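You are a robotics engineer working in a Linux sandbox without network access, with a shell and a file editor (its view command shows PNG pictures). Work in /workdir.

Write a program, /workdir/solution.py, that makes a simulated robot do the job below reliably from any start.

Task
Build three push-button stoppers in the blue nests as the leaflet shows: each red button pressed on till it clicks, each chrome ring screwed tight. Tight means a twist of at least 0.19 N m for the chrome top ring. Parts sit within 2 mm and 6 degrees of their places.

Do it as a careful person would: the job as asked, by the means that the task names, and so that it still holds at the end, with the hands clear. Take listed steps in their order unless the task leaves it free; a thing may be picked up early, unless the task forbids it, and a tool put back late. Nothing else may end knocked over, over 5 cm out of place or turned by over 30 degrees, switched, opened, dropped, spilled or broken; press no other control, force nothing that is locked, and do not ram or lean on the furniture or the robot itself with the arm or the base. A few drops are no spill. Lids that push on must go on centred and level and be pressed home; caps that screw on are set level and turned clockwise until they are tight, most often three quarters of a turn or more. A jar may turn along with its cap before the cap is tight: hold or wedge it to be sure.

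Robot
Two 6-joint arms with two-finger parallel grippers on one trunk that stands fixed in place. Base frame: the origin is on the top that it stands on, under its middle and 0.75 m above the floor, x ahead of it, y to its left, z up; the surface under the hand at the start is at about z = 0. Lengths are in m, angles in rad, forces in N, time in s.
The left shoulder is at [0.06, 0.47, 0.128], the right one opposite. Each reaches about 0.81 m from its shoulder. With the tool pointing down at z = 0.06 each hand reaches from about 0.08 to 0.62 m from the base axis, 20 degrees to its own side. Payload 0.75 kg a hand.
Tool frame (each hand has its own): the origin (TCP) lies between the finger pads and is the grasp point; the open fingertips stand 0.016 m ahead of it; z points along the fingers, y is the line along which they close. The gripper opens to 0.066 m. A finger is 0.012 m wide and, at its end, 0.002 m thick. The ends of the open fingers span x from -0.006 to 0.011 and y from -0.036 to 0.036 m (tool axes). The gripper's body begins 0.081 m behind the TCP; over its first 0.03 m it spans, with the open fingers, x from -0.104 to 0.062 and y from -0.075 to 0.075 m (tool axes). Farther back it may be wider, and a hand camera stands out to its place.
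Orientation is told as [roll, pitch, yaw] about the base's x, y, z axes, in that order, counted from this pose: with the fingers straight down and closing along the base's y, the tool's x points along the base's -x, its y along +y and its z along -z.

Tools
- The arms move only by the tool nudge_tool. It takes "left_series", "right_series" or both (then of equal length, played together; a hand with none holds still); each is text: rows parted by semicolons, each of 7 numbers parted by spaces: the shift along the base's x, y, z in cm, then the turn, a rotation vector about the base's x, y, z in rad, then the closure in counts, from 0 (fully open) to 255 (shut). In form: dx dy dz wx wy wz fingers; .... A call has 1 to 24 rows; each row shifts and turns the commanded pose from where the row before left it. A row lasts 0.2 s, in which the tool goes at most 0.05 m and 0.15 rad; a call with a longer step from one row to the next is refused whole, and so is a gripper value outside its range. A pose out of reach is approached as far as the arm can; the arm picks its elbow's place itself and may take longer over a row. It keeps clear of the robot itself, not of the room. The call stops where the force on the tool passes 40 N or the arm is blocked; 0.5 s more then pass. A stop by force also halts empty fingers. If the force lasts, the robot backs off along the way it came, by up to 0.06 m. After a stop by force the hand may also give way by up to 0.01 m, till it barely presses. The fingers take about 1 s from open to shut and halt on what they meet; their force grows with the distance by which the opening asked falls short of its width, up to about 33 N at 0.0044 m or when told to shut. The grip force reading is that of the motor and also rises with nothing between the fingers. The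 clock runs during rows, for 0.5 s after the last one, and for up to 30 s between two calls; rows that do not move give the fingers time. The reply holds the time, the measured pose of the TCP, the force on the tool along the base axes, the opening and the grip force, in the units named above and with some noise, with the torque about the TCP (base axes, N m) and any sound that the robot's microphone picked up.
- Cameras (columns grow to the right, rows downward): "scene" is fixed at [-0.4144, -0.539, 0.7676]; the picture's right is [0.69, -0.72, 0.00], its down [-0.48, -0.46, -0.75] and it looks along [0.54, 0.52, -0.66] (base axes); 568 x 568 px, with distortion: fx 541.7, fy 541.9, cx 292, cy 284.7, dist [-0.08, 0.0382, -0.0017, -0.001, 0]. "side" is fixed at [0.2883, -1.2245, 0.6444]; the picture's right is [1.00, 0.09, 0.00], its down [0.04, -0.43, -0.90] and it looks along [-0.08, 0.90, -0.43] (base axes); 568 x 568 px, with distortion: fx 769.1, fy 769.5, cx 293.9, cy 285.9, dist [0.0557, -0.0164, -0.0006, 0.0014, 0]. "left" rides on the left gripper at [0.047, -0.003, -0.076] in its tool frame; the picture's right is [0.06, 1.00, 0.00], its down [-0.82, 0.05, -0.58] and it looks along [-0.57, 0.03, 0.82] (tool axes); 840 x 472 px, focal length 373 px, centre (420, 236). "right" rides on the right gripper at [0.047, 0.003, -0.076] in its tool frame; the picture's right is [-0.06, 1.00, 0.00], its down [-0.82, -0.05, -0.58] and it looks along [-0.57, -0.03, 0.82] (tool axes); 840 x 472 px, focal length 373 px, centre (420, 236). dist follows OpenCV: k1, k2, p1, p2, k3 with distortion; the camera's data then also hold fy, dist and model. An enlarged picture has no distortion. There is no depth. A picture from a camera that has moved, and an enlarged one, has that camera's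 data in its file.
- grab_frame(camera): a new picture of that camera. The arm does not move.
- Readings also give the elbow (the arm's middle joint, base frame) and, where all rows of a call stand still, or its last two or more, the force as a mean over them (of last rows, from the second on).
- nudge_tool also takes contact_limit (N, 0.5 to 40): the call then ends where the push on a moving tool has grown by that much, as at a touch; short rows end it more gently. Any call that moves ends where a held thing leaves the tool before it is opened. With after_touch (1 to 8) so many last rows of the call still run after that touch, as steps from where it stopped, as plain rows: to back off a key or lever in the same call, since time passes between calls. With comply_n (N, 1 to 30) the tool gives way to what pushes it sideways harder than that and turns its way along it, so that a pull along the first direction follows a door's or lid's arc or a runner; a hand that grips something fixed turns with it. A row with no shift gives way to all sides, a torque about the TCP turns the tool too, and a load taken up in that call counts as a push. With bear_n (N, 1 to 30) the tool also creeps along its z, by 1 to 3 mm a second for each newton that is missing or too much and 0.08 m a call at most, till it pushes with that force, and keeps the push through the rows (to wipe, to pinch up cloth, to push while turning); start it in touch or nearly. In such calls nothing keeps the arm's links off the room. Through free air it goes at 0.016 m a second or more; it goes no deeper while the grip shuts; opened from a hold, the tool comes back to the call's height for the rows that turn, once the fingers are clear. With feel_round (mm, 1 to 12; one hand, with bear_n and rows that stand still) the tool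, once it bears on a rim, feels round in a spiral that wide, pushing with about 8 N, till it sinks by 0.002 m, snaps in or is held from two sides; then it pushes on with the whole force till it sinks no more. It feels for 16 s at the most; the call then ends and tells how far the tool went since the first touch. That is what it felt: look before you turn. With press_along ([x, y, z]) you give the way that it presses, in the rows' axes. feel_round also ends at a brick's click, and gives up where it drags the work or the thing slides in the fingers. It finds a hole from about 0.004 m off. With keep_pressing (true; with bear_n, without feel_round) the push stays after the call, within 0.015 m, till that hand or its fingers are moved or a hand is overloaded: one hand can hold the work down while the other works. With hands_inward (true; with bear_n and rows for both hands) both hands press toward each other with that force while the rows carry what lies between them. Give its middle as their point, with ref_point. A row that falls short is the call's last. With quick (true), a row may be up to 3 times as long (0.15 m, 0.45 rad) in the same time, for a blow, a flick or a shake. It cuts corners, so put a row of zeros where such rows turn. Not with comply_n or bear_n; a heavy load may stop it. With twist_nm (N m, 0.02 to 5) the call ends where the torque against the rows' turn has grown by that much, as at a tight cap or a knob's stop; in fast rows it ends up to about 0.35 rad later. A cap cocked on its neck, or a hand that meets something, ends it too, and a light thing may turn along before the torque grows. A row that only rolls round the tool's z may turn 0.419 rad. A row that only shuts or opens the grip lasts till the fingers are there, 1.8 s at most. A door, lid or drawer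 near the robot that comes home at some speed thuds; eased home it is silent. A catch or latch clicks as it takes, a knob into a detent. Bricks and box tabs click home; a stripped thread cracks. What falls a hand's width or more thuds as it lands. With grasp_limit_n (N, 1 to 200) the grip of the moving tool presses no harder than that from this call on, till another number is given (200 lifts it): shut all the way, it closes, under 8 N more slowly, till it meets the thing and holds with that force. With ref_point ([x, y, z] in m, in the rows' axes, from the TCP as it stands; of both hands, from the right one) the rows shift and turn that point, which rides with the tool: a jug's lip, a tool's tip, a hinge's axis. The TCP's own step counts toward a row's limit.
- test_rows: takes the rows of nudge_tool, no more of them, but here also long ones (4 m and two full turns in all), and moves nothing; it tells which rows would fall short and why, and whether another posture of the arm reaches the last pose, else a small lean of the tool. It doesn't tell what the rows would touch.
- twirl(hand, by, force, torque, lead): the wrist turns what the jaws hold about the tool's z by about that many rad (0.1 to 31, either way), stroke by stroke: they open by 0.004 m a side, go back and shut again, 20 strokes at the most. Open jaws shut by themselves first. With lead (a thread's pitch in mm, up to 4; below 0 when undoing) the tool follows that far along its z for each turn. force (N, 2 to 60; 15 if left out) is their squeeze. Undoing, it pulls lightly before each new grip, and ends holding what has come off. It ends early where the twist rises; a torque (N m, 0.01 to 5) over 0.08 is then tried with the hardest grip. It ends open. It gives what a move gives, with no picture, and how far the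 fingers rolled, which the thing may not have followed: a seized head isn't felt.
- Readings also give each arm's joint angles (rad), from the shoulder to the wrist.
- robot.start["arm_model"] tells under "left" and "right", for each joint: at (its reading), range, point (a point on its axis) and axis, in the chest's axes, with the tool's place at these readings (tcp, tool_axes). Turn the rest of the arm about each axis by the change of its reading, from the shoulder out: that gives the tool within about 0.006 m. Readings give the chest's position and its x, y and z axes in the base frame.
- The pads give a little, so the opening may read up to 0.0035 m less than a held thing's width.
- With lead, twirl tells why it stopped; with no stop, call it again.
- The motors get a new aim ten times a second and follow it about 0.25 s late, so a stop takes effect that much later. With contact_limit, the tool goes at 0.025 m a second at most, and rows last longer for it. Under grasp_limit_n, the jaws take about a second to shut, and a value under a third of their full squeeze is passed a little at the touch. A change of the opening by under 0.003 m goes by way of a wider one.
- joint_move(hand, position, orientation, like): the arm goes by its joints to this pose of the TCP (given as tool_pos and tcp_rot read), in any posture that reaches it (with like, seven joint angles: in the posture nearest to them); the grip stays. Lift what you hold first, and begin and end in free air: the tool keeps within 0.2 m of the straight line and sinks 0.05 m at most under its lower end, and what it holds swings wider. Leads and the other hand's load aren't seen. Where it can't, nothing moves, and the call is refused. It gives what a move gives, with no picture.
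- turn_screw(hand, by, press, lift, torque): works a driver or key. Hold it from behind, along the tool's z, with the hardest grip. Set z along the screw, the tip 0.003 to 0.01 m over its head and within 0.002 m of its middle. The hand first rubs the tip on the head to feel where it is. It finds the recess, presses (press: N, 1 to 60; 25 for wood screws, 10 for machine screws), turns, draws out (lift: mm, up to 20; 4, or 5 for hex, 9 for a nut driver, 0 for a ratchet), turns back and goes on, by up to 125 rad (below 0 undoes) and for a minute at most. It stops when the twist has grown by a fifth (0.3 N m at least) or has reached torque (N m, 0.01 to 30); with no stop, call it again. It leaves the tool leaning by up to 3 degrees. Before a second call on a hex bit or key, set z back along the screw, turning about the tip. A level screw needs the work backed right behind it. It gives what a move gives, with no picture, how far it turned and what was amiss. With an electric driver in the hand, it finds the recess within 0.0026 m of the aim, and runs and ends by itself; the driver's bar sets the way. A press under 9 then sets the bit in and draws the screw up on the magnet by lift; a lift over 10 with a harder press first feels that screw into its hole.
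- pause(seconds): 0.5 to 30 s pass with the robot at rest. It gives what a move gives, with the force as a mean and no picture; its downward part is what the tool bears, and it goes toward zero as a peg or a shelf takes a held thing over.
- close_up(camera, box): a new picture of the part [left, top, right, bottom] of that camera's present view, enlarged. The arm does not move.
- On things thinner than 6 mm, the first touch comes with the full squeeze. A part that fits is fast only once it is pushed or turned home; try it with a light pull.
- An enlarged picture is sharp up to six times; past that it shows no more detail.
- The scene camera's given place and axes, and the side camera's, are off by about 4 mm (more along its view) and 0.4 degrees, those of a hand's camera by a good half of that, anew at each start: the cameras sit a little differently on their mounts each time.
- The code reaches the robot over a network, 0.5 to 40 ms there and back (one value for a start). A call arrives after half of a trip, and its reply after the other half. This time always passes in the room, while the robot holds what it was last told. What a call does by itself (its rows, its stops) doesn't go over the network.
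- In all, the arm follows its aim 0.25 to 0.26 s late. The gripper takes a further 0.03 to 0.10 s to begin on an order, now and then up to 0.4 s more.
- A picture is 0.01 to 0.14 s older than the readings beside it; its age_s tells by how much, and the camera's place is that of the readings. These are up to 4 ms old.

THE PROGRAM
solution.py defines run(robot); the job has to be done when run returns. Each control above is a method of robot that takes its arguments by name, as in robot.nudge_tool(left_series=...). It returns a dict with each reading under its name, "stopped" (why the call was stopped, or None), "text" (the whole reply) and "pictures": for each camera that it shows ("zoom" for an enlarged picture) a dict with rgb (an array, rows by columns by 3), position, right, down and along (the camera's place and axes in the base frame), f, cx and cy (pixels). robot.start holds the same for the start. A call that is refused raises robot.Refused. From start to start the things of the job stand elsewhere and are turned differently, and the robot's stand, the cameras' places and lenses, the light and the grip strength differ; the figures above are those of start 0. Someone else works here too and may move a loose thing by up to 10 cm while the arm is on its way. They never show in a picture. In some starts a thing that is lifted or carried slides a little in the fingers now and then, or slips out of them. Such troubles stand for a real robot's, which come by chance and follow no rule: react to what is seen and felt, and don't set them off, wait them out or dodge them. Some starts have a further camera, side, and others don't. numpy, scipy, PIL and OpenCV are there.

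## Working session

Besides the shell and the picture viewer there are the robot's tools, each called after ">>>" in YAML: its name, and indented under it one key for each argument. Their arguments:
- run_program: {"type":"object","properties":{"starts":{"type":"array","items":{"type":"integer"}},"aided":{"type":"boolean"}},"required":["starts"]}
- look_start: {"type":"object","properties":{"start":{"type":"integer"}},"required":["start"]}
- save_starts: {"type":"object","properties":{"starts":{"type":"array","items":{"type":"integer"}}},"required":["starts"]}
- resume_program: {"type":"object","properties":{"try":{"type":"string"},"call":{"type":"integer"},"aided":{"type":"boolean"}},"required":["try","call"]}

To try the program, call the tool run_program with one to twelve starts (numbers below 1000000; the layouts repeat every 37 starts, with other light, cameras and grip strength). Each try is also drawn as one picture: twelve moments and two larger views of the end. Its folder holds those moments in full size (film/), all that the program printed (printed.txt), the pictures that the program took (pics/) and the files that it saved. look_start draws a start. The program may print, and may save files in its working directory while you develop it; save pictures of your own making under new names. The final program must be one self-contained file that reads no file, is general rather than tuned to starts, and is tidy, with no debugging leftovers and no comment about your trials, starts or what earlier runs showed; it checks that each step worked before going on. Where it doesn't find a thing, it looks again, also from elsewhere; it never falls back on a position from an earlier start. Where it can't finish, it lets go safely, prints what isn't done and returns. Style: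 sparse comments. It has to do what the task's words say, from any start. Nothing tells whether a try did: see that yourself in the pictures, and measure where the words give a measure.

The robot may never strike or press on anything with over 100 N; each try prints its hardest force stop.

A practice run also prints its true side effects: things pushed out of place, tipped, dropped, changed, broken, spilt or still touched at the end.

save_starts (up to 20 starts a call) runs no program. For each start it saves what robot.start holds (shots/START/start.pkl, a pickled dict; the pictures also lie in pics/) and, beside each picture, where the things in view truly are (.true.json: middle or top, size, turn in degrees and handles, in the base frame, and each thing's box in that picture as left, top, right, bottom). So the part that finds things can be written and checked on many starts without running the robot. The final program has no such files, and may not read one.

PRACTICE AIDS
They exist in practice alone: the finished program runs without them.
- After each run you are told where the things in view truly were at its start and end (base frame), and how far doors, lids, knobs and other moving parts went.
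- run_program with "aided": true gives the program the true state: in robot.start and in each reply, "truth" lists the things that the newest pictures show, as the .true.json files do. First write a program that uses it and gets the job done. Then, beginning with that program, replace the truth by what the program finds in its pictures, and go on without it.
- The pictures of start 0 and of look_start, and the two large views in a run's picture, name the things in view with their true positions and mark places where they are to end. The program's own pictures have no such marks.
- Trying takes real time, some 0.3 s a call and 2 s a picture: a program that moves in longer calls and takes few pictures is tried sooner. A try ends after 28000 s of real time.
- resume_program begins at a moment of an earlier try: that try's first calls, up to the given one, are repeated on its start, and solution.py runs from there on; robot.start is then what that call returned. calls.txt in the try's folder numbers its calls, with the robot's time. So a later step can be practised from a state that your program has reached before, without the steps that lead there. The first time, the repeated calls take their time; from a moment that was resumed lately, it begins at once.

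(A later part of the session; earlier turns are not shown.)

```bash
cd /workdir; cat src/m7_plan.py
```

```text
# ---------------------------------------------------------------- choosing grasps

CARRY_HEIGHT = .088
LEEWAY = .012


@dataclass
class Way:
    """How one hand takes a part (at a height over its foot, where it has a given width) and where it puts it."""
    cost: float = np.inf
    arm: Arm = None
    yaw: float = 0
    lean: float = 0
    grip: float = 0
    width: float = 0
    put_yaw: float = 0
    target: np.ndarray = None


def yaws_across(pose):
    """Tool headings at which the fingers close across a part's axis."""
    return YAWS if abs(pose[2, 2]) > .9 else heading(pose[:, 2]) + np.array([0, np.pi])


def endwise(held):
    return abs(held[1, 2]) > .7


def lowest_tip(tool):
    return carry(tool, FINGERTIPS)[:, 2].min()


def grasp_pose(part, way):
    pose = tool_pose(carry(part.pose, [0, 0, way.grip]), way.yaw, way.lean) @ shift(*-PAD)
    floor = part.kind.lowest(part.pose)
    if part.kind is BODY and way.grip > BODY.grip:
        floor += .034
    elif floor > .025:
        return pose
    return raised(pose, max(floor + .001 - lowest_tip(pose), 0))


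def hover_pose(grasp):
    """Back along the fingers, so that the part stays in the middle of the picture."""
    return grasp @ shift(z=-min((.115 - grasp[2, 3]) / -grasp[2, 2], .12))


def carry_pose(tool, kind, held):
    return raised(tool, CARRY_HEIGHT - min(lowest_tip(tool), kind.lowest(tool @ held)))


def gripped(part, way, tool):
    """A part's pose in the tool frame once the fingers have squared and centred it."""
    held = inverse(tool) @ part.pose @ shift(z=way.grip)
    squared = held[:3, 2] * ([0, 1, 0] if endwise(held) else [1, 0, 1])
    held[:3, :3] = turn(*np.cross(held[:3, 2], squared))[:3, :3] @ held[:3, :3]
    held[1, 3] = 0
    flip = part.kind in REVERSIBLE and held[2, 2] > .15
    return held @ (shift(z=part.kind.height - way.grip) @ turn(y=np.pi) if flip else shift(z=-way.grip))


def put_pose(kind, held, target, yaw):
    """The tool pose that holds a part at the target; the lug of a standing body settles the heading."""
    tilt = np.arctan2(target[:2, 2] @ [np.cos(yaw), np.sin(yaw)], target[2, 2])
    pose = tool_pose([0, 0, 0], yaw, 0 if endwise(held) else np.arctan2(-held[0, 2], -held[2, 2]) - tilt)
    if kind is BODY and standing(target):
        pose = turn(z=heading(target[:, 0]) - heading((pose @ held)[:, 0])) @ pose
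    return shift(*target[:3, 3] - carry(pose, held[:3, 3])) @ pose


def stop_short(put, rim):
    return raised(put, max(rim + .002 - lowest_tip(put), 0))


class Planner:
    def __init__(self, station):
        self.station = station
        self.tried = []

    def strain(self, arm, low, high, opening, posts):
        """How awkward it is to work at a pose and to come to it from above."""
        q, above = arm.solve(low), [arm.solve(pose) for pose in high]
        if q is None or any(joints is None for joints in above):
            return np.inf
        gap = self.station.clearance(arm, q, opening, posts)
        if gap < -.003 or any(self.station.clearance(arm, joints, opening, posts) < .006 for joints in above):
            return np.inf
        stretch, spheres = min(joints[2] for joints in [q, *above]), hand_spheres(opening)
        from_shoulder = np.linalg.norm((carry(low, spheres[:, :3]) - SHOULDER[arm.name])[:, :2], axis=1) - spheres[:, 3]
        return (4 * ramp(stretch, 1.2, .5) + 20 * ramp(gap, .001, -.003) + 3 * ramp(gap, .012, 0) + ramp(gap, .03, 0)
                + 2 * ramp(q[2], 2.5, 2.95) + 2 * ramp(abs(q[5]), 2.4, 2.9) + .15 * abs(q[5]) + 2 * ramp(q[4], .5, .1)
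                + 3 * np.arccos(min(-low[2, 2], 1)) + 4 * ramp(from_shoulder.min(), .12, .08))

    def setbacks(self, part):
        return sum(distance(place, part.middle) < .015 for place, _ in self.tried)

    def worn(self, part, way):
        """Extra cost of a way that is like one already tried at this place."""
        gaps = [(abs(wrapped(old.yaw - way.yaw)), abs(old.lean - way.lean)) for place, old in self.tried
                if distance(place, part.middle) < .015 and old.arm is way.arm]
        return sum(2 + 4 * (yaw + lean < .3) for yaw, lean in gaps if yaw < .7)

    def ways(self, part):
        """Springs are held at the middle when they lie, bodies beside the lug, above it or, upside down, by the neck.

        What has rolled against something can still be taken by its ends."""
        kind = part.kind
        leans = (0, .25, -.25, .5, -.5) if upright(part.pose) else (0, .4, -.4, .7, -.7, .8, -.8, .9, -.9)
        for arm, lean, yaw in product(self.station.arms, leans, yaws_across(part.pose)):
            way, lug = Way(0, arm, yaw, lean, kind.grip, kind.width), yaw - heading(part.pose[:, 0])
            if kind is SPRING and not standing(part.pose):
                way.grip = kind.height / 2
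            elif kind is BODY and upright(part.pose):
                way.cost = abs(np.sin(lug)) + .5 * (np.cos(lug) > 0)
                if abs(np.sin(lug)) > .8:
                    way.cost, way.grip, way.width = 4, .039, .048
            elif kind is BODY and part.pose[2, 2] < -.9:
                way.grip, way.width = .008, .0325
            yield way
            if abs(part.pose[2, 2]) < .3 and kind is not VALVE and abs(lean) < .5:
                yield Way(5, arm, yaw + np.pi / 2, lean, kind.height / 2, kind.height)

    def grasps(self, part):
        station, posts, found = self.station, self.station.posts(part.middle), []
        for way in self.ways(part):
            grasp, opening = grasp_pose(part, way), min(way.width + LEEWAY, FULL_OPENING)
            held = gripped(part, way, grasp)
            above = [hover_pose(grasp), carry_pose(grasp, part.kind, held)]
            way.cost += self.strain(way.arm, grasp, above, opening, posts)
            if way.cost < np.inf:
                tips = carry(grasp, [[x, y, .016] for x in (-.003, .01) for y in (-opening / 2, opening / 2)])
                way.cost += self.worn(part, way) + 3 * any(station.floor(tip) > tip[2] for tip in tips)
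                found.append((way, held))
        return sorted(found, key=lambda option: option[0].cost)

    def put(self, arm, kind, held, target, rim):
        """Cost and heading of the easiest way to set a held part down."""
        posts, best = self.station.posts(target[:3, 3]), (np.inf, 0)
        if endwise(held):
            yaws = [] if standing(target) else [heading(target[:, 2]) - held[1, 2] * np.pi / 2]
        else:
            yaws = [0] if kind is BODY and standing(target) else yaws_across(target)
        for yaw in yaws:
            pose = put_pose(kind, held, target, yaw)
            if pose[2, 2] < -.55:
                pose = stop_short(pose, rim)
                above = [carry_pose(pose, kind, held), hover_pose(pose)]
                best = min(best, (self.strain(arm, pose, above, kind.width + .008, posts), yaw))
        return best

    def direct(self, kind, grasps, target, rim):
        best, puts = Way(), {}
        for way, held in grasps:
            if way.cost >= best.cost:
                break
            key = way.arm, *held[:3, 2].round(2), *held[:3, 0].round(2) * (kind is BODY)
            if key not in puts:
                puts[key] = self.put(way.arm, kind, held, target, rim)
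            cost, yaw = puts[key]
            if way.cost + cost < best.cost:
                best = replace(way, cost=way.cost + cost, put_yaw=yaw, target=target)
        return best

    def free_spots(self, part, goal):
        """Bare places on the mat, a few for each arm, from which the goal is easy to serve."""
        station = self.station
        cells, spots = station.cells, []
        room = np.minimum(from_posts(cells * [1, 1, 0], station.posts(part.middle)).min(1),
                          station.from_furniture(cells) - .04)
        bare = [not any(station.floor(cell + [x, y, 0]) for x, y in product((-.04, 0, .04), repeat=2))
                for cell in cells]
        free = bare & (room > .05) & (cells[:, 0] > .1)
        cells, room = cells[free], room[free]
        reach = [np.linalg.norm(cells[:, :2] - point[:2], axis=1) for point in SHOULDER.values()]
        for bother in (np.maximum(*reach), abs(reach[0] - .38), abs(reach[1] - .38)):
            score = bother + .2 * np.linalg.norm(cells - goal[:3, 3], axis=1) - np.minimum(room, .09)
            for _ in range(2):
                spots.append(cells[score.argmin()] * [1, 1, 0])
                score[np.linalg.norm(cells - spots[-1], axis=1) < .08] += 1
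        return spots

    def righting(self, part, goal):
        """A move that stands a fallen part on a free spot or, failing that, lays it where this can be done."""
        kind, grasps, spots = part.kind, self.grasps(part), self.free_spots(part, goal)
        for tilt in (0, kind.tilts[0]):
            yaws = YAWS[::3] if tilt or kind is BODY else [0]
            targets = [shift(*spot) @ kind.rest(tilt, yaw) for spot in spots for yaw in yaws]
            ways = [way for way in (self.direct(kind, grasps, target, -.001) for target in targets) if way.arm]
            for way in ways if tilt else []:
                onward = self.grasps(Part(kind, way.target))
                way.cost += min((second.cost for second, held in onward if held[2, 2] < -.6), default=99)
            if ways:
                return min(ways, key=lambda way: way.cost)
        return Way()

    def route(self, part, goal, stopovers=1):
        """The first leg of the easiest way to the goal, with the cost of the whole."""
        if not upright(part.pose):
            return self.righting(part, goal)
        kind, grasps = part.kind, self.grasps(part)
        best = self.direct(kind, grasps, goal, kind.rim)
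        if best.cost < 7 or not stopovers:
            return best
        for spot in self.free_spots(part, goal):
            for heading_there in np.pi + np.array([0, .8, -.8, 1.6, -1.6] if kind is BODY else [0]):
                target = shift(*spot) @ turn(z=heading_there)
                first = self.direct(kind, grasps, target, -.001)
                if first.cost + 1 < best.cost:
                    part.pose, pose = target, part.pose
                    first.cost += self.route(part, goal, stopovers - 1).cost + 1
                    part.pose = pose
                    best = min(best, first, key=lambda way: way.cost)
                    break
        return best
```

```bash
cd /workdir; cat src/m6_station.py
```

```text
# ---------------------------------------------------------------- the station

HAND_SPHERES = np.array([[0, 60, -96, 18], [0, -60, -96, 18], [0, 0, -108, 35], [50, 0, -85, 16], [-80, 0, -114, 30],
                         [0, 0, -160, 40], [0, 0, -200, 42]]) * MM
FINGER_SPHERES = np.array([[6, 20, -52, 24], [5, 9, -20, 15], [4, 4, 0, 9], [4, 1, 11, 5]]) * MM


def hand_spheres(opening):
    fingers = [(FINGER_SPHERES + [0, opening / 2, 0, 0]) * [1, side, 1, 1] for side in (-1, 1)]
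    return np.vstack([HAND_SPHERES, *fingers])


def from_box(points, low, high):
    return np.linalg.norm(np.maximum(np.maximum(low - points, points - high), 0), axis=-1)


def from_rod(points, a, b):
    a, b = np.array(a), np.array(b)
    along = np.clip((points - a) @ (b - a) / ((b - a) @ (b - a)), 0, 1)
    return np.linalg.norm(points - a - along[:, None] * (b - a), axis=1)


def from_posts(points, posts):
    """Distances to upright cylinders given as (x, y, radius, top)."""
    sideways = np.linalg.norm(points[:, None, :2] - posts[:, :2], axis=2) - posts[:, 2]
    above = points[:, 2:] - posts[:, 3]
    return np.hypot(np.maximum(sideways, 0), np.maximum(above, 0)) + np.minimum(np.maximum(sideways, above), 0)


def kept_above(arm, q, height):
    pose = arm.pose_at(q)
    lifted = arm.solve(raised(pose, height - pose[2, 3])) if pose[2, 3] < height - .002 else None
    return q if lifted is None else lifted


ALONG_LEAFLET = np.arange(-.36, .4, .01)
PEGS = np.array([[.04, y, 0] for y in (.21, .28, .35)])
ON_PEG = shift(z=.034)
ROBOT_FEET = np.array([[-.005, 0, .052, .07], [.06, .47, .085, .2], [.06, -.47, .085, .2],
                       [.06, .47, .1, .008], [.06, -.47, .1, .008]])


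class Station:
    """Both arms, the fixtures round the jig, and where the loose parts were last seen."""

    def __init__(self, robot):
        self.robot = robot
        self.arms = [Arm(robot, name) for name in SHOULDER]
        self.jig = None
        self.leaflet, self.paper = (-.3, .34), np.zeros(len(ALONG_LEAFLET))
        self.loose, self.places, self.fitted = [], None, [0, 0, 0]
        self.cells = np.array([[x, y, .01] for x in np.arange(-.06, .68, .02) for y in np.arange(-.6, .62, .02)])

    def nest(self, index):
        return self.jig @ shift(y=(index - 1) * NEST_PITCH * MM)

    def needs(self, kind):
        return min(self.fitted) <= KINDS.index(kind)

    def from_furniture(self, points):
        local = carry(inverse(self.jig), points)
        x, y, z = local.T
        leaflet = np.maximum(from_box(local, [.19, self.leaflet[0], 0], [1, self.leaflet[1], .265]),
                             .868 * (.19 - x) + .497 * z)
        cartons = from_box(np.c_[x, abs(y + .015), z], [.255, .38, 0], [1, .55, .075])
        return np.min([leaflet, cartons, .37 - x, .6 - y, from_rod(points, [0, 0, .04], [-.25, 0, .7]) - .03], axis=0)

    def from_pegs(self, point):
        return min(distance(point, peg) for peg in carry(self.jig, PEGS))

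    def note_leaflet(self, view):
        """Narrows down where the leaflet stands, from where its foot hides the mat."""
        points = carry(self.jig, [[.2, y, .018] for y in ALONG_LEAFLET])
        uv = view.project(points)[None]
        seen = sample(view.clear, uv)[0] * (np.linalg.norm(points - view.eye, axis=1) < .6)
        inside = ((ALONG_LEAFLET - carry(inverse(self.jig), view.eye)[1]) * (ALONG_LEAFLET - .03) > 0)
        self.paper += seen * (sample(view.colours['steel'], uv)[0] * inside - sample(view.colours['mat'], uv)[0])
        score = np.convolve(np.clip(self.paper, -1, 1), np.ones(41), 'same')
        likely = ALONG_LEAFLET[(score > score.max() - 1.5) & (abs(ALONG_LEAFLET - .03) < .13)]
        if len(likely):
            self.leaflet = likely[0] - .21, likely[-1] + .21

    def stacks(self):
        """The nests, their pins and what has been fitted, as upright cylinders."""
        posts = []
        for index, count in enumerate(self.fitted):
            pieces = [(0, 0, .026, NEST_TOP), (-.031, .009, .003, .047), (-.031, -.009, .003, .047)]
            pieces += [(0, 0, kind.radius, kind.seat + kind.height) for kind in KINDS[:count]]
            posts += [[*carry(self.nest(index), [x, y, 0])[:2], radius, top] for x, y, radius, top in pieces]
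        return posts

    def posts(self, away_from=None):
        """What stands on the table, leaving out the thing at a given point."""
        pegs = [[*peg[:2], .008, .046] for peg in carry(self.jig, PEGS)]
        posts = np.vstack([ROBOT_FEET, pegs, self.stacks(), *(part.post for part in self.loose)])
        return posts if away_from is None else posts[np.linalg.norm(posts[:, :2] - away_from[:2], axis=1) > .008]

    def clearance(self, arm, q, opening, posts):
        """Smallest gap between the hand and anything round it."""
        if q is None:
            return -np.inf
        spheres = hand_spheres(opening)
        points = carry(arm.pose_at(q), spheres[:, :3])
        elbow = carry(shift(*SHOULDER[arm.name]) @ turn(z=q[0]) @ turn(y=q[1]), [0, 0, .3])
        gaps = np.min([self.from_furniture(points), from_posts(points, posts).min(1),
                       from_rod(points, SHOULDER[arm.name], elbow) - .03], axis=0) - spheres[:, 3]
        over_table = (points[:, 2] - spheres[:, 3])[:len(HAND_SPHERES)]
        return min(gaps.min(), over_table.min(), self.from_furniture(elbow[None])[0] - .03)

    def allows(self, arm, pose, margin=.015):
        return self.clearance(arm, arm.solve(pose), FULL_OPENING, self.posts()) > margin

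    def travel(self, arm, goal, rest=2):
        """Goes through free air, drawn in toward the shoulder where the direct way is tight."""
        target = arm.solve(goal)
        if target is None:
            raise Failed(f'the {arm.name} arm cannot reach that far')
        drawn_in = joints_for(arm.name, tool_pose(SHOULDER[arm.name] + [.28, 0, .06]))
        first, last = (np.r_[q[0], drawn_in[1:5], q[5]] for q in (arm.q, target))
        best = -np.inf, None
        for stops in ([target], [last, target], [first, target], [first, last, target]):
            path, here = [], arm.q
            for q in stops:
                length = np.linalg.norm(forward(arm.name, q)[:3, 3] - forward(arm.name, here)[:3, 3])
                turning = max(abs(q - here).max(), abs(q[0] - q[5] - here[0] + here[5]))
                path += list(np.linspace(here, q, int(max(length / .036, turning / .125)) + 2)[1:])
                here = q
            path = [kept_above(arm, q, min(arm.pose[2, 3], goal[2, 3])) for q in path]
            gaps = [1 if self.jig is None else self.clearance(arm, q, arm.width, self.posts()) for q in [arm.q] + path]
            score = min(gaps) - min(gaps[0], gaps[-1], .025)
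            if score > best[0]:
                best = score, path
            if score > -.002:
                break
        reply = arm.follow(best[1], rest)
        if reply['stopped'] or np.linalg.norm(step_between(arm.pose, goal)[:3]) > .04:
            raise Failed(f'the {arm.name} arm was stopped on its way: {reply["stopped"]}')

    def home(self, arm):
        return tool_pose(SHOULDER[arm.name] * [1, .97, 1] + [.22, 0, .1])

    def park(self, arm):
        if np.linalg.norm(step_between(arm.pose, self.home(arm))[:3]) > .03:
            self.travel(arm, self.home(arm), rest=0)

    def call_in(self, arm):
        for other in self.arms:
            if other is not arm:
                self.park(other)

    def look_from(self, arm, pose):
        self.call_in(arm)
        arm.set_opening(FULL_OPENING)
        self.travel(arm, pose)
        return arm.look()

    def calibrate(self):
        calibration = None
        for arm in self.arms:
            side = np.sign(SHOULDER[arm.name][1])
            for x, y in ((.28, .21), (.24, .14), (.33, .26), (.2, .26), (.33, .14)):
                view = self.look_from(arm, tool_pose([x, side * y, .26], -side * np.pi / 2, .26))
                guess = find_jig(view)
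                if guess is not None:
                    trial = calibration or Calibration(self.arms, guess)
                    if trial.add(view, guess):
                        calibration, self.jig = trial, trial.jig
                        break
            else:
                raise Failed('the jig was not found')
            good = 0
            for yaw, lean, gap in ((0, 0, .25), (1.3, .3, .25), (2.7, -.25, .21), (1.5, 0, .2), (0, .6, .3),
                                   (-1.4, 0, .2), (-2.7, -.1, .2), (-.8, .3, .22)):
                for index in (1, 1 + side):
                    point = carry(self.nest(index), [0, 0, NEST_TOP])
                    pose = tool_pose(point, heading(point - SHOULDER[arm.name]) + yaw, lean)
                    pose = pose @ shift(.28 * gap - .047, 0, .076 - .96 * gap)
                    if self.allows(arm, pose):
                        view = self.look_from(arm, pose)
                        good += calibration.add(view, align_jig(view, self.jig))
                        self.jig = calibration.jig
                        if good > 2:
                            self.note_leaflet(view)
                        break
            if good < 4:
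                raise Failed(f'the {arm.name} camera could not be calibrated on the jig')

    def in_sight(self, camera):
        """Which table cells a camera shows closely enough, past the open fingers."""
        local = carry(inverse(camera), self.cells)
        u, v = (local[:, :2] / np.maximum(local[:, 2:], .01)).T
        past_fingers = (v < -.27 + .15 * np.maximum(abs(u) - .4, 0)) | (abs(u) < .2 + .3 * (v + .1))
        return (abs(u) < .85) & (v > -.55) & (v < .25) & past_fingers & (np.linalg.norm(local, axis=1) < .47)

    def lookouts(self, arm):
        for bearing in np.radians(np.arange(-110, 41, 25)) * np.sign(SHOULDER[arm.name][1]):
            for radius in (.2, .3, .4, .48):
                point = carry(shift(*SHOULDER[arm.name]) @ turn(z=bearing), [radius, 0, .1])
                for yaw in (-2.8, -1.9, -1, 0, 1, 1.9, 2.8):
                    for lean in (0, .3):
                        pose = tool_pose(point, bearing + yaw, lean)
                        if self.allows(arm, pose, .04):
                            yield pose

    def survey(self, near=None):
        """Yields pictures of the table: always from where most is unseen, and first near a given point."""
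        unseen = (self.from_furniture(self.cells) > .01) & (from_posts(self.cells, ROBOT_FEET).min(1) > 0)
        unseen &= np.min([distance(self.cells.T, point) for point in SHOULDER.values()], axis=0) < .66
        weight = np.ones(len(self.cells)) if near is None else 1 / (.01 + ((self.cells - near)[:, :2] ** 2).sum(1)) ** 3
        options = [(arm, pose, self.in_sight(pose @ arm.mount)) for arm in self.arms for pose in self.lookouts(arm)]

        def worth(option):
            arm, pose, cells = option
            effort = 4 + abs(arm.solve(pose) - arm.q).max() + 2 * (arm is not active)
            return weight[cells & unseen].sum() / effort if (cells & unseen).sum() > 3 else 0

        while True:
            active = max(self.arms, key=lambda arm: distance(arm.pose[:, 3], self.home(arm)[:, 3]))
            arm, pose, cells = best = max(options, key=worth)
            if not worth(best):
                return
            view = self.look_from(arm, pose)
            self.observe(view)
            unseen &= ~cells
            yield view

    def floor(self, point):
        """Height of the table or of the plate that lies on it."""
        x, y, _ = carry(inverse(self.jig), point)
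        if abs(x + .008) < .05 and abs(y) < .135:
            return .01
        return .006 if abs(x - .037) < .025 and abs(abs(y) - .28) < .1 else 0

    def guesses(self, view, kind, rests):
        """Scored poses at which a picture may show a part in one of these rests."""
        if self.places is None:
            places = np.array(np.meshgrid(np.arange(-.1, .72, .002), np.arange(-.66, .68, .002), 0)).reshape(3, -1).T
            taken = np.vstack([ROBOT_FEET[1:] * [1, 1, .8, 1], [[*self.nest(k)[:2, 3], .024, 1] for k in range(3)]])
            self.places = places[(self.from_furniture(places) > .004) & (from_posts(places, taken).min(1) > .004)]
        places = coloured_places(view, kind, rests[0], self.places)
        for rest in rests:
            for score, guess in likely_places(view, kind, rest, places):
                if self.from_furniture(np.linspace(guess[:3, 3], view.eye, 12)).min() > 0:
                    rise = (view.eye - guess[:3, 3]) / (view.eye[2] - guess[2, 3])
                    floor = 0 if rest is ON_PEG else self.floor(carry(guess, [0, 0, kind.height / 2]) + .006 * rise)
                    if rest is ON_PEG or self.from_pegs(guess[:3, 3] + floor * rise) > .014:
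                        yield score, shift(*floor * rise) @ guess

    def hide_known(self, view, parts=()):
        """Masks the stacks and some loose parts until the view's next update."""
        for x, y, radius, top in np.array(self.stacks()) / MM:
            view.blank(view.clear, lathe((radius, 10), (radius, top), x=x, y=y))
        for part in parts:
            hide(view, part)

    def standing_parts(self, view, kind):
        found = []
        for rest in [ON_PEG] * (kind is GASKET) + [shift()]:
            for score, guess in self.guesses(view, kind, [rest]):
                on_peg = rest is ON_PEG and self.from_pegs(guess[:, 3]) < .012
                fit = locate(view, kind, guess)
                if fit.support > .45 and score * fit.support > .3 and looks_right(view, kind, fit.pose):
                    found.append(sighting(view, kind, fit.pose, score * fit.support + .3 * on_peg))
        return surest(found, FAINT)

    def blotches(self, view, kind):
        """Poses at which a part would cover what a picture has of its colour."""
        return surest([Part(kind, guess, overlap(view, kind, guess)) for tilt in (0, *kind.tilts)
                       for _, guess in self.guesses(view, kind, kind.rests(tilt))], FAINT)

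    def part_at(self, view, kind, point, seen):
        """The part, standing or fallen, that a picture from above shows best near a point."""
        if kind is SPRING:
            guesses = [replace(part, quality=part.quality + coiling(view, part.pose))
                       for part in self.blotches(view, kind) if distance(part.middle, point) < .04]
        else:
            floors = {self.floor(point + [x, y, 0]) for x, y in product((-.02, 0, .02), repeat=2)}
            guesses = [slide(view, kind, shift(*point[:2], floor) @ rest)
                       for floor in floors for tilt in (0, *kind.tilts) for rest in kind.rests(tilt)]
        parts = [appraise(view, kind, guess.pose) for guess in seen + surest(guesses, 0)[:10]]
        return max(parts, key=lambda part: part.quality, default=Part(kind, shift(*point)))

    def leads(self, kind, known, near, quality):
        """Yields what may be further parts of a kind, and at last places on the plate, where pale parts hardly show."""
        for view in self.survey(near):
            fresh = [part for part in self.stock(kind, 0) if part not in known]
            self.forget(*fresh)
            self.hide_known(view, surest(self.loose, .7))
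            blotches = surest(self.blotches(view, kind), quality)
            yield from fresh + [part for part in blotches if looks_right(view, kind, part.pose)]
        for x, y in product((-.035, .025), (-.12, -.06, 0, .06, .12)):
            yield Part(kind, self.jig @ shift(x, y, .01))

    def observe(self, view):
        """Notes the standing parts that a picture shows, doubts those that it should show, and returns the former."""
        seen = []
        self.hide_known(view)
        for kind in filter(self.needs, (GASKET, BUTTON, BODY, RING, VALVE, SPRING)):
            for part in self.standing_parts(view, kind):
                if view.shows(part.middle) or all(kind is not other.kind for other in seen):
                    seen.append(self.remember(part))
                    hide(view, part)
        for part in [part for part in self.loose if part not in seen and upright(part.pose)]:
            rim = carry(part.pose, lathe((part.kind.radius / MM, part.kind.height / 2 / MM)))
            if np.linalg.norm(part.middle - view.eye) < .3 and view.shows(rim):
                part.quality -= .25
        self.loose = [part for part in self.loose if part.quality > FAINT]
        view.update()
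        return seen

    def remember(self, part):
        for known in self.loose:
            if known.meets(part):
                if upright(known.pose) and (known.kind is part.kind or part.quality > known.quality):
                    known.update(part)
                return known
        self.loose.append(part)
        return part

    def forget(self, *parts):
        self.loose = [part for part in self.loose if part not in parts]

    def stock(self, kind, quality=SURE):
        return surest([part for part in self.loose if part.kind is kind], quality)
```

```bash
cd /workdir; cat src/m8_job.py
```

```text
# ---------------------------------------------------------------- handling one part

def lower(arm, pose, point, stride=.005):
    """Steers a point down in short steps and tells how far short it ended; where it is held up, it eases off."""
    start, end, pushed = carry(arm.pose, point)[2], carry(pose, point)[2], 0
    aims = list(np.linspace(start, end, int(abs(start - end) / stride) + 2)[1:])
    while aims:
        if arm.steer(raised(pose, aims[0] - end), point)['stopped']:
            raise Failed(f'the {arm.name} hand was stopped')
        short = carry(arm.pose, point)[2] - aims[0]
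        if short < .0022:
            aims, pushed = aims[1:], 0
            continue
        pushed += short
        if pushed > .009 or pushed > .004 and arm.force[2] > 7:
            arm.send([np.r_[0, 0, pushed, 0, 0, 0]])
            return aims[0] + short - end
    return carry(arm.pose, point)[2] - end


def line_up(arm, pose, point):
    """Steers till the point is over its place, sinking the last bit as it does so."""
    for height in (.006, .003, .0015, .0005, 0, 0, 0):
        arm.steer(raised(pose, height), point)
        if height < .002 and distance(carry(arm.pose, point), carry(pose, point)) < .0007:
            return


def back_off(arm, stride=.02):
    """Goes back along the fingers or, where the arm cannot go that way, straight up."""
    hover = hover_pose(arm.pose)
    arm.move(raised(arm.pose, max(.085 - lowest_tip(arm.pose), 0)) if arm.solve(hover) is None else hover, stride)


def withdraw(arm, opening):
    arm.grip(opening)
    arm.move(raised(arm.pose, max(.08 - lowest_tip(arm.pose), .01)), .007, rest=0)
    arm.set_opening(FULL_OPENING)
    back_off(arm)


class Handling:
    """Takes a part with one hand and keeps track of how it sits between the fingers."""

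    def __init__(self, station, part, way):
        self.station, self.part, self.way = station, part, way
        self.arm, self.kind, self.held, self.anchor = way.arm, part.kind, None, None

    @property
    def foot(self):
        return self.held[:3, 3]

    def holding(self):
        return self.held is not None and self.arm.width > .0015

    def sight(self):
        """Measures the part afresh: by its edges where it has fallen or its colour is lost in glare."""
        station, part, kind = self.station, self.part, self.kind
        view, before = self.arm.look(), replace(part)
        if not upright(part.pose) or part not in station.observe(view):
            fit = locate_edges(view, kind, before.pose)
            if fit.support > .3 and contrast(view, kind, fit.pose)[0] > .5:
                part.update(sighting(view, kind, fit.pose, before.quality))
                station.forget(part)
                station.loose.append(part)
            elif upright(part.pose):
                raise Failed(f'a {kind.name} is not where it was')
        same_lug = part.lug_seen and part.pose[:, 0] @ before.pose[:, 0] > .985
        if not part.lies_like(before) or kind is BODY and upright(part.pose) and not same_lug:
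            raise Failed(f'a {kind.name} does not lie as expected')

    def pick(self):
        station, part, way, arm, kind = self.station, self.part, self.way, self.arm, self.kind
        station.call_in(arm)
        arm.set_opening(way.width + .03)
        station.travel(arm, hover_pose(grasp_pose(part, way)))
        self.sight()
        grasp, opening = grasp_pose(part, way), min(way.width + LEEWAY, FULL_OPENING)
        posts = station.posts(part.middle)
        if not arm.can_reach(grasp) or station.clearance(arm, arm.solve(grasp), opening, posts) < -.005:
            raise Failed(f'a {kind.name} cannot be taken that way')
        back = (part.post[3] + .006 - lowest_tip(grasp)) / -grasp[2, 2]
        if station.clearance(arm, arm.solve(grasp @ shift(z=-back)), arm.width, posts) < .004:
            arm.grip(opening)
        arm.move(grasp @ shift(z=-back - .004))
        self.sight()
        grasp = grasp_pose(part, way)
        arm.set_opening(opening)
        arm.steer(grasp @ shift(z=-back), PAD)
        if back > .025:
            arm.steer(grasp @ shift(z=-back / 2), PAD)
        arm.steer(grasp @ shift(z=-max(.011 - lowest_tip(grasp), .005)), PAD)
        if lower(arm, grasp, PAD) > .0045:
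            raise Failed(f'the fingers met something beside a {kind.name}')
        arm.grip(0)
        if abs(arm.width + .001 - way.width) > .0035:
            raise Failed(f'a {kind.name} was not gripped well')
        self.held = self.anchor = gripped(part, way, arm.pose)
        station.forget(part)
        self.check_hold()
        start = arm.pose
        for height in (.004, .010):
            arm.steer(raised(start, height), PAD)
        arm.move(carry_pose(start, kind, self.held), .012)
        self.check_hold()

    def check_hold(self):
        """Measures where the part now sits, and tells whether it has slid.

        One picture tells little about range, so that is kept from the last grip or slide."""
        if not self.holding():
            raise Failed(f'a {self.kind.name} slipped out of the fingers')
        view, kind, before = self.arm.look(), self.kind, self.held
        near = locate_held(view, kind, self.anchor, .001, (5, 3, 2), any_ground=True)
        far = locate_held(view, kind, before, .004, (24, 14, 8, 4, 2, 2))
        fit = far if far.edges > 1.2 * near.edges + 4 else near
        if fit.support > .4:
            was, now = (carry(pose, [0, 0, kind.height / 2]) - view.eye for pose in (view.tool @ self.anchor, fit.pose))
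            slid = fit is far or np.linalg.norm(np.cross(was, now)) / np.linalg.norm(now) > .0008
            if slid and before is not self.anchor:
                fit = locate_held(view, kind, inverse(view.tool) @ fit.pose, .003, (3, 2), any_ground=True)
            pose = turned_to_lug(view, fit.pose, .3) if kind is BODY else None
            self.held = inverse(view.tool) @ (fit.pose if pose is None else pose)
            if slid or before is self.anchor:
                self.anchor = self.held.copy()
        change = abs(step_between(before, self.held))
        return change[:3].max() > .001 or change[3:].max() > .04

    def let_go(self):
        self.held = None
        withdraw(self.arm, self.way.width + .008)

    def aim(self, target):
        return put_pose(self.kind, self.held, target, self.way.put_yaw)

    def bring(self, target, height):
        """Carries the part over the target and lines it up with its foot at the given height."""
        self.station.travel(self.arm, carry_pose(self.aim(target), self.kind, self.held))
        self.check_hold()
        for _ in range(3):
            line_up(self.arm, raised(self.aim(target), height - target[2, 3]), self.foot)
            if not self.check_hold():
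                break

    def set_down(self, target):
        self.bring(target, target[2, 3] + .012)
        lower(self.arm, stop_short(raised(self.aim(target), -.001), -.001), self.foot)
        self.part.pose = target
        self.station.loose.append(self.part)
        self.let_go()

    def insert(self, seat):
        """Where the part is held up, it is tried a little off along the line of sight, or with the lug turned."""
        arm, kind, target = self.arm, self.kind, seat
        for search in (1, -1, 2, -2, 0):
            self.bring(target, kind.entry + .003)
            put = stop_short(raised(self.aim(target), -.002), kind.rim)
            arm.sounds = ''
            short = lower(arm, put, self.foot)
            if self.press() if kind is BUTTON and short < .009 else short < .005:
                return self.let_go()
            arm.move(carry_pose(arm.pose, kind, self.held), .006)
            if self.check_hold():
                target = seat
            elif kind is BODY and short < .014:
                target = seat @ turn(z=.1 * search)
            else:
                target = shift(*carry(turn(z=heading(arm.pose[:, 0])), [.0014 * search, 0, 0])) @ seat
        raise Jammed(f'a {kind.name} does not go in')

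    def press(self):
        arm, pushed = self.arm, 0
        while 'snap' not in arm.sounds and pushed < .018 and self.holding():
            arm.send([np.r_[0, 0, -.002, 0, 0, 0], np.zeros(6)])
            pushed += .002
        if pushed:
            arm.send([np.r_[0, 0, pushed, 0, 0, 0]])
        return 'snap' in arm.sounds


# ---------------------------------------------------------------- the job

TIGHT = .38


class Job:
    def __init__(self, robot):
        self.station = Station(robot)
        self.planner = Planner(self.station)
        self.fitted, self.tight, self.jams = self.station.fitted, [False] * 3, [0] * 3
        self.stems = np.zeros((3, 3))
        self.trouble_spot = None

    def seat(self, kind, index):
        guide = .5 if kind in (BODY, RING) else 1
        return shift(*self.stems[index] * guide) @ self.station.nest(index) @ shift(z=kind.seat) @ turn(z=np.pi)

    def inspect(self, view, kind, index):
        if kind not in (BUTTON, RING) and (offset := stem_offset(view, self.station.nest(index))) is not None:
            self.stems[index] = offset
        return shows_seated(view, kind, self.seat(kind, index))

    def easiest(self, poses, extra=lambda arm, pose: 0):
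        """The arm and pose, of those given, that strain least."""
        options = [(self.planner.strain(arm, pose, [], FULL_OPENING, self.station.posts(pose[:3, 3])), arm, pose)
                   for arm in self.station.arms for pose in poses]
        options = [(cost + extra(arm, pose), arm, pose) for cost, arm, pose in options if cost < np.inf]
        if not options:
            raise Failed('a place is out of reach')
        return min(options, key=lambda option: option[0])[1:]

    def view_from(self, poses):
        return self.station.look_from(*self.easiest(poses))

    def is_seated(self, kind, index):
        """Looks into a nest, first from the side of its pins."""
        point = carry(self.station.nest(index), [-.005, 0, .125])
        views = (self.view_from([tool_pose(point, side + yaw) for yaw in (0, .3, -.3, .6, -.6)]) for side in (0, 1, -1))
        return any(self.inspect(view, kind, index) for view in views)

    def examine(self, hint, enough=CLEAR):
        """Looks down on what may be a part, from several sides while in doubt, and returns the part that is there."""
        station, kind, belief, yaws, found = self.station, hint.kind, hint.quality, YAWS[::2], None
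        others = [part for part in surest(station.loose, .7) if not part.meets(hint)]
        if not upright(hint.pose):
            station.forget(hint)
        for _ in range(3):
            try:
                view = self.view_from([tool_pose(hint.middle, yaw, lean) @ shift(z=-.11)
                                       for yaw in yaws for lean in (0, .3, -.3)])
            except Failed:
                break
            seen = [part for part in surest(station.observe(view), .45) if part.kind is kind and part not in others
                    and upright(part.pose) and distance(part.middle, hint.middle) < .035]
            station.hide_known(view, others)
            best = station.part_at(view, kind, hint.middle, seen)
            if best.quality > enough and not (seen and upright(best.pose)):
                found = best
            elif seen:
                found = seen[0]
            belief = max(belief - .25, best.quality - .15)
            if (found.lug_seen or kind is not BODY or not upright(found.pose)) if found else belief < FAINT:
                break
            yaws = yaws[abs(wrapped(yaws - heading(-view.tool[:, 0]))) > 1]
        station.forget(hint, *(part for part in station.loose if found and part.meets(found) and part not in others))
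        if found:
            found.quality = max(found.quality, CLEAR)
            station.loose.append(found)
        return found

    def search(self, kind, count, enough=CLEAR):
        """Looks over the table till so many parts of a kind are known, and tells whether they are."""
        known, examined = self.station.stock(kind), []
        leads = self.station.leads(kind, known, self.trouble_spot, enough - .2)
        while len(known) < count and (lead := next(leads, None)):
            if not any(lead.meets(old) for old in known + examined):
                examined.append(lead)
                part = self.examine(lead, enough)
                known += [part] if part and not any(part.meets(old) for old in known) else []
        return len(known) >= count

    def screw(self, index):
        """One stroke of the wrist on a ring; tells how far it turned and whether the twist rose to tight."""
        station, point = self.station, carry(self.seat(RING, index), [0, 0, .018])
        arm, pose = self.easiest([tool_pose(point, yaw) for yaw in YAWS],
                                 lambda arm, pose: 9 * abs(arm.solve(pose)[5] + 2.5))
        station.call_in(arm)
        station.travel(arm, raised(pose, .03))
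        try:
            line_up(arm, raised(pose, .016), np.zeros(3))
            short = lower(arm, pose, np.zeros(3))
            if short < .004:
                arm.grip(0)
            if abs(arm.width + .001 - RING.width) > .003:
                raise Failed('a ring was not gripped for turning')
            first = arm.q[5]
            while arm.q[5] < 2.55 and arm.twist < TIGHT:
                roll = arm.command(arm.q, arm.slack)[:3, 2] * np.clip(TIGHT + .07 - arm.twist, .1, .3)
                before = arm.q[5]
                reply = arm.send([np.r_[0, 0, 0, roll], np.zeros(6), np.zeros(6)], bear_n=2)
                if reply['stopped'] or arm.q[5] < before + .02:
                    break
            return arm.q[5] - first, arm.twist >= TIGHT
        finally:
            withdraw(arm, FULL_OPENING)

    def tighten(self, index):
        turned = 0
        for _ in range(6):
            try:
                angle, tight = self.screw(index)
            except Failed as trouble:
                print(trouble)
                continue
            turned += angle
            if tight:
                return turned > 2 * np.pi
        return False

    def waiting(self, kind):
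        return [index for index, count in enumerate(self.fitted) if count == KINDS.index(kind) and self.jams[index] < 3]

    def choose(self, kind):
        """The next part of a kind: a fallen one, else the rightmost of the surest, as the nests fill from the right."""
        station, setbacks = self.station, self.planner.setbacks
        for enough in (CLEAR, SURE):
            self.search(kind, 1, enough)
        if min(map(setbacks, station.stock(kind)), default=0) == 3:
            self.search(kind, len(station.stock(kind)) + 1)
        parts = [part for part in station.stock(kind) if setbacks(part) < 6]
        parts = sorted(parts, key=lambda part: setbacks(part) // 2)[:len(self.waiting(kind))]
        return min(parts, key=lambda part: (setbacks(part) // 2, upright(part.pose), part.middle[1]), default=None)

    def fit(self, part, index):
        """Takes a part to a nest, or a step nearer to it."""
        kind, goal = part.kind, self.seat(part.kind, index)
        way, place = self.planner.route(part, goal), part.middle
        handling = Handling(self.station, part, way)
        try:
            if way.arm is None:
                raise Failed(f'a {kind.name} is out of reach')
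            handling.pick()
            if way.target is not goal:
                handling.set_down(way.target)
                self.trouble_spot = part.middle
                return self.examine(part, SURE)
            handling.insert(goal)
        except Failed as trouble:
            print(trouble)
            self.planner.tried.append((place, way))
            self.jams[index] += isinstance(trouble, Jammed)
            return self.recover(handling)
        if not self.inspect(way.arm.look(), kind, index) and not self.is_seated(kind, index):
            self.trouble_spot = goal[:3, 3]
            if self.search(kind, len(self.waiting(kind))):
                raise Failed(f'a {kind.name} did not stay in its nest')
        self.count(index)

    def count(self, index):
        station = self.station
        self.fitted[index] += 1
        station.forget(*(part for part in station.loose if not station.needs(part.kind)))
        if self.fitted[index] == len(KINDS):
            self.tight[index] = self.tighten(index)

    def put_aside(self, handling):
        arm, kind, part = handling.arm, handling.kind, handling.part
        as_found = shift(*-np.r_[part.middle[:2], kind.lowest(part.pose)]) @ part.pose
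        spots = self.planner.free_spots(part, arm.pose)
        targets = [shift(*spot) @ rest for spot in spots for rest in (turn(z=np.pi), as_found)]
        puts = [(*self.planner.put(arm, kind, handling.held, target, -.001), target) for target in targets]
        for cost, handling.way.put_yaw, target in sorted(puts, key=lambda put: put[0]):
            try:
                if handling.holding() and cost < np.inf:
                    arm.move(carry_pose(arm.pose, kind, handling.held), .008)
                    handling.set_down(target)
            except Failed as trouble:
                print(trouble)
        if handling.holding():
            lower(arm, raised(arm.pose, -kind.lowest(arm.pose @ handling.held)), handling.foot)
            handling.let_go()

    def recover(self, handling):
        """Frees the hand and finds out where the part has got to."""
        arm, kind, part = handling.arm, handling.kind, handling.part
        self.trouble_spot = part.middle
        if arm:
            arm.send([np.zeros(6)] * 4)
            self.trouble_spot = arm.pose[:3, 3]
            if handling.holding():
                self.put_aside(handling)
            if arm.pose[2, 3] < .11:
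                arm.grip(max(handling.way.width + .008, arm.width))
                back_off(arm, .008)
        if handling.anchor is None or part in self.station.loose:
            self.examine(part, SURE)
            return
        for index in self.waiting(kind):
            if distance(self.station.nest(index)[:, 3], self.trouble_spot) < .08 and self.is_seated(kind, index):
                return self.count(index)
        self.search(kind, len(self.waiting(kind)))

    def fit_all(self, kind):
        for _ in range(20):
            try:
                if not self.waiting(kind) or not (part := self.choose(kind)):
                    return
                self.fit(part, self.waiting(kind)[0])
            except Failed as trouble:
                print(trouble)

    def build(self):
        """A second round takes up any part that was hidden or boxed in by others in the first."""
        station = self.station
        station.calibrate()
        for _ in station.survey():
            if all(len(station.stock(kind)) >= 3 for kind in KINDS):
                break
        for _ in range(2):
            for kind in KINDS:
                self.fit_all(kind)
            self.planner.tried.clear()

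    def clear_hands(self):
        for arm in self.station.arms:
            arm.grip(FULL_OPENING)
            self.station.park(arm)

    def report(self):
        for index, count in enumerate(self.fitted):
            if count < len(KINDS):
                print(f'Not done: stopper {index + 1} lacks its', ', '.join(kind.name for kind in KINDS[count:]))
            elif not self.tight[index]:
                print(f'Not done: the ring of stopper {index + 1} is not screwed down tight')


def run(robot):
    job = Job(robot)
    for stage in (job.build, job.clear_hands):
        try:
            stage()
        except (Failed, robot.Refused) as trouble:
            print(f'Giving up: {trouble}')
    job.report()
```

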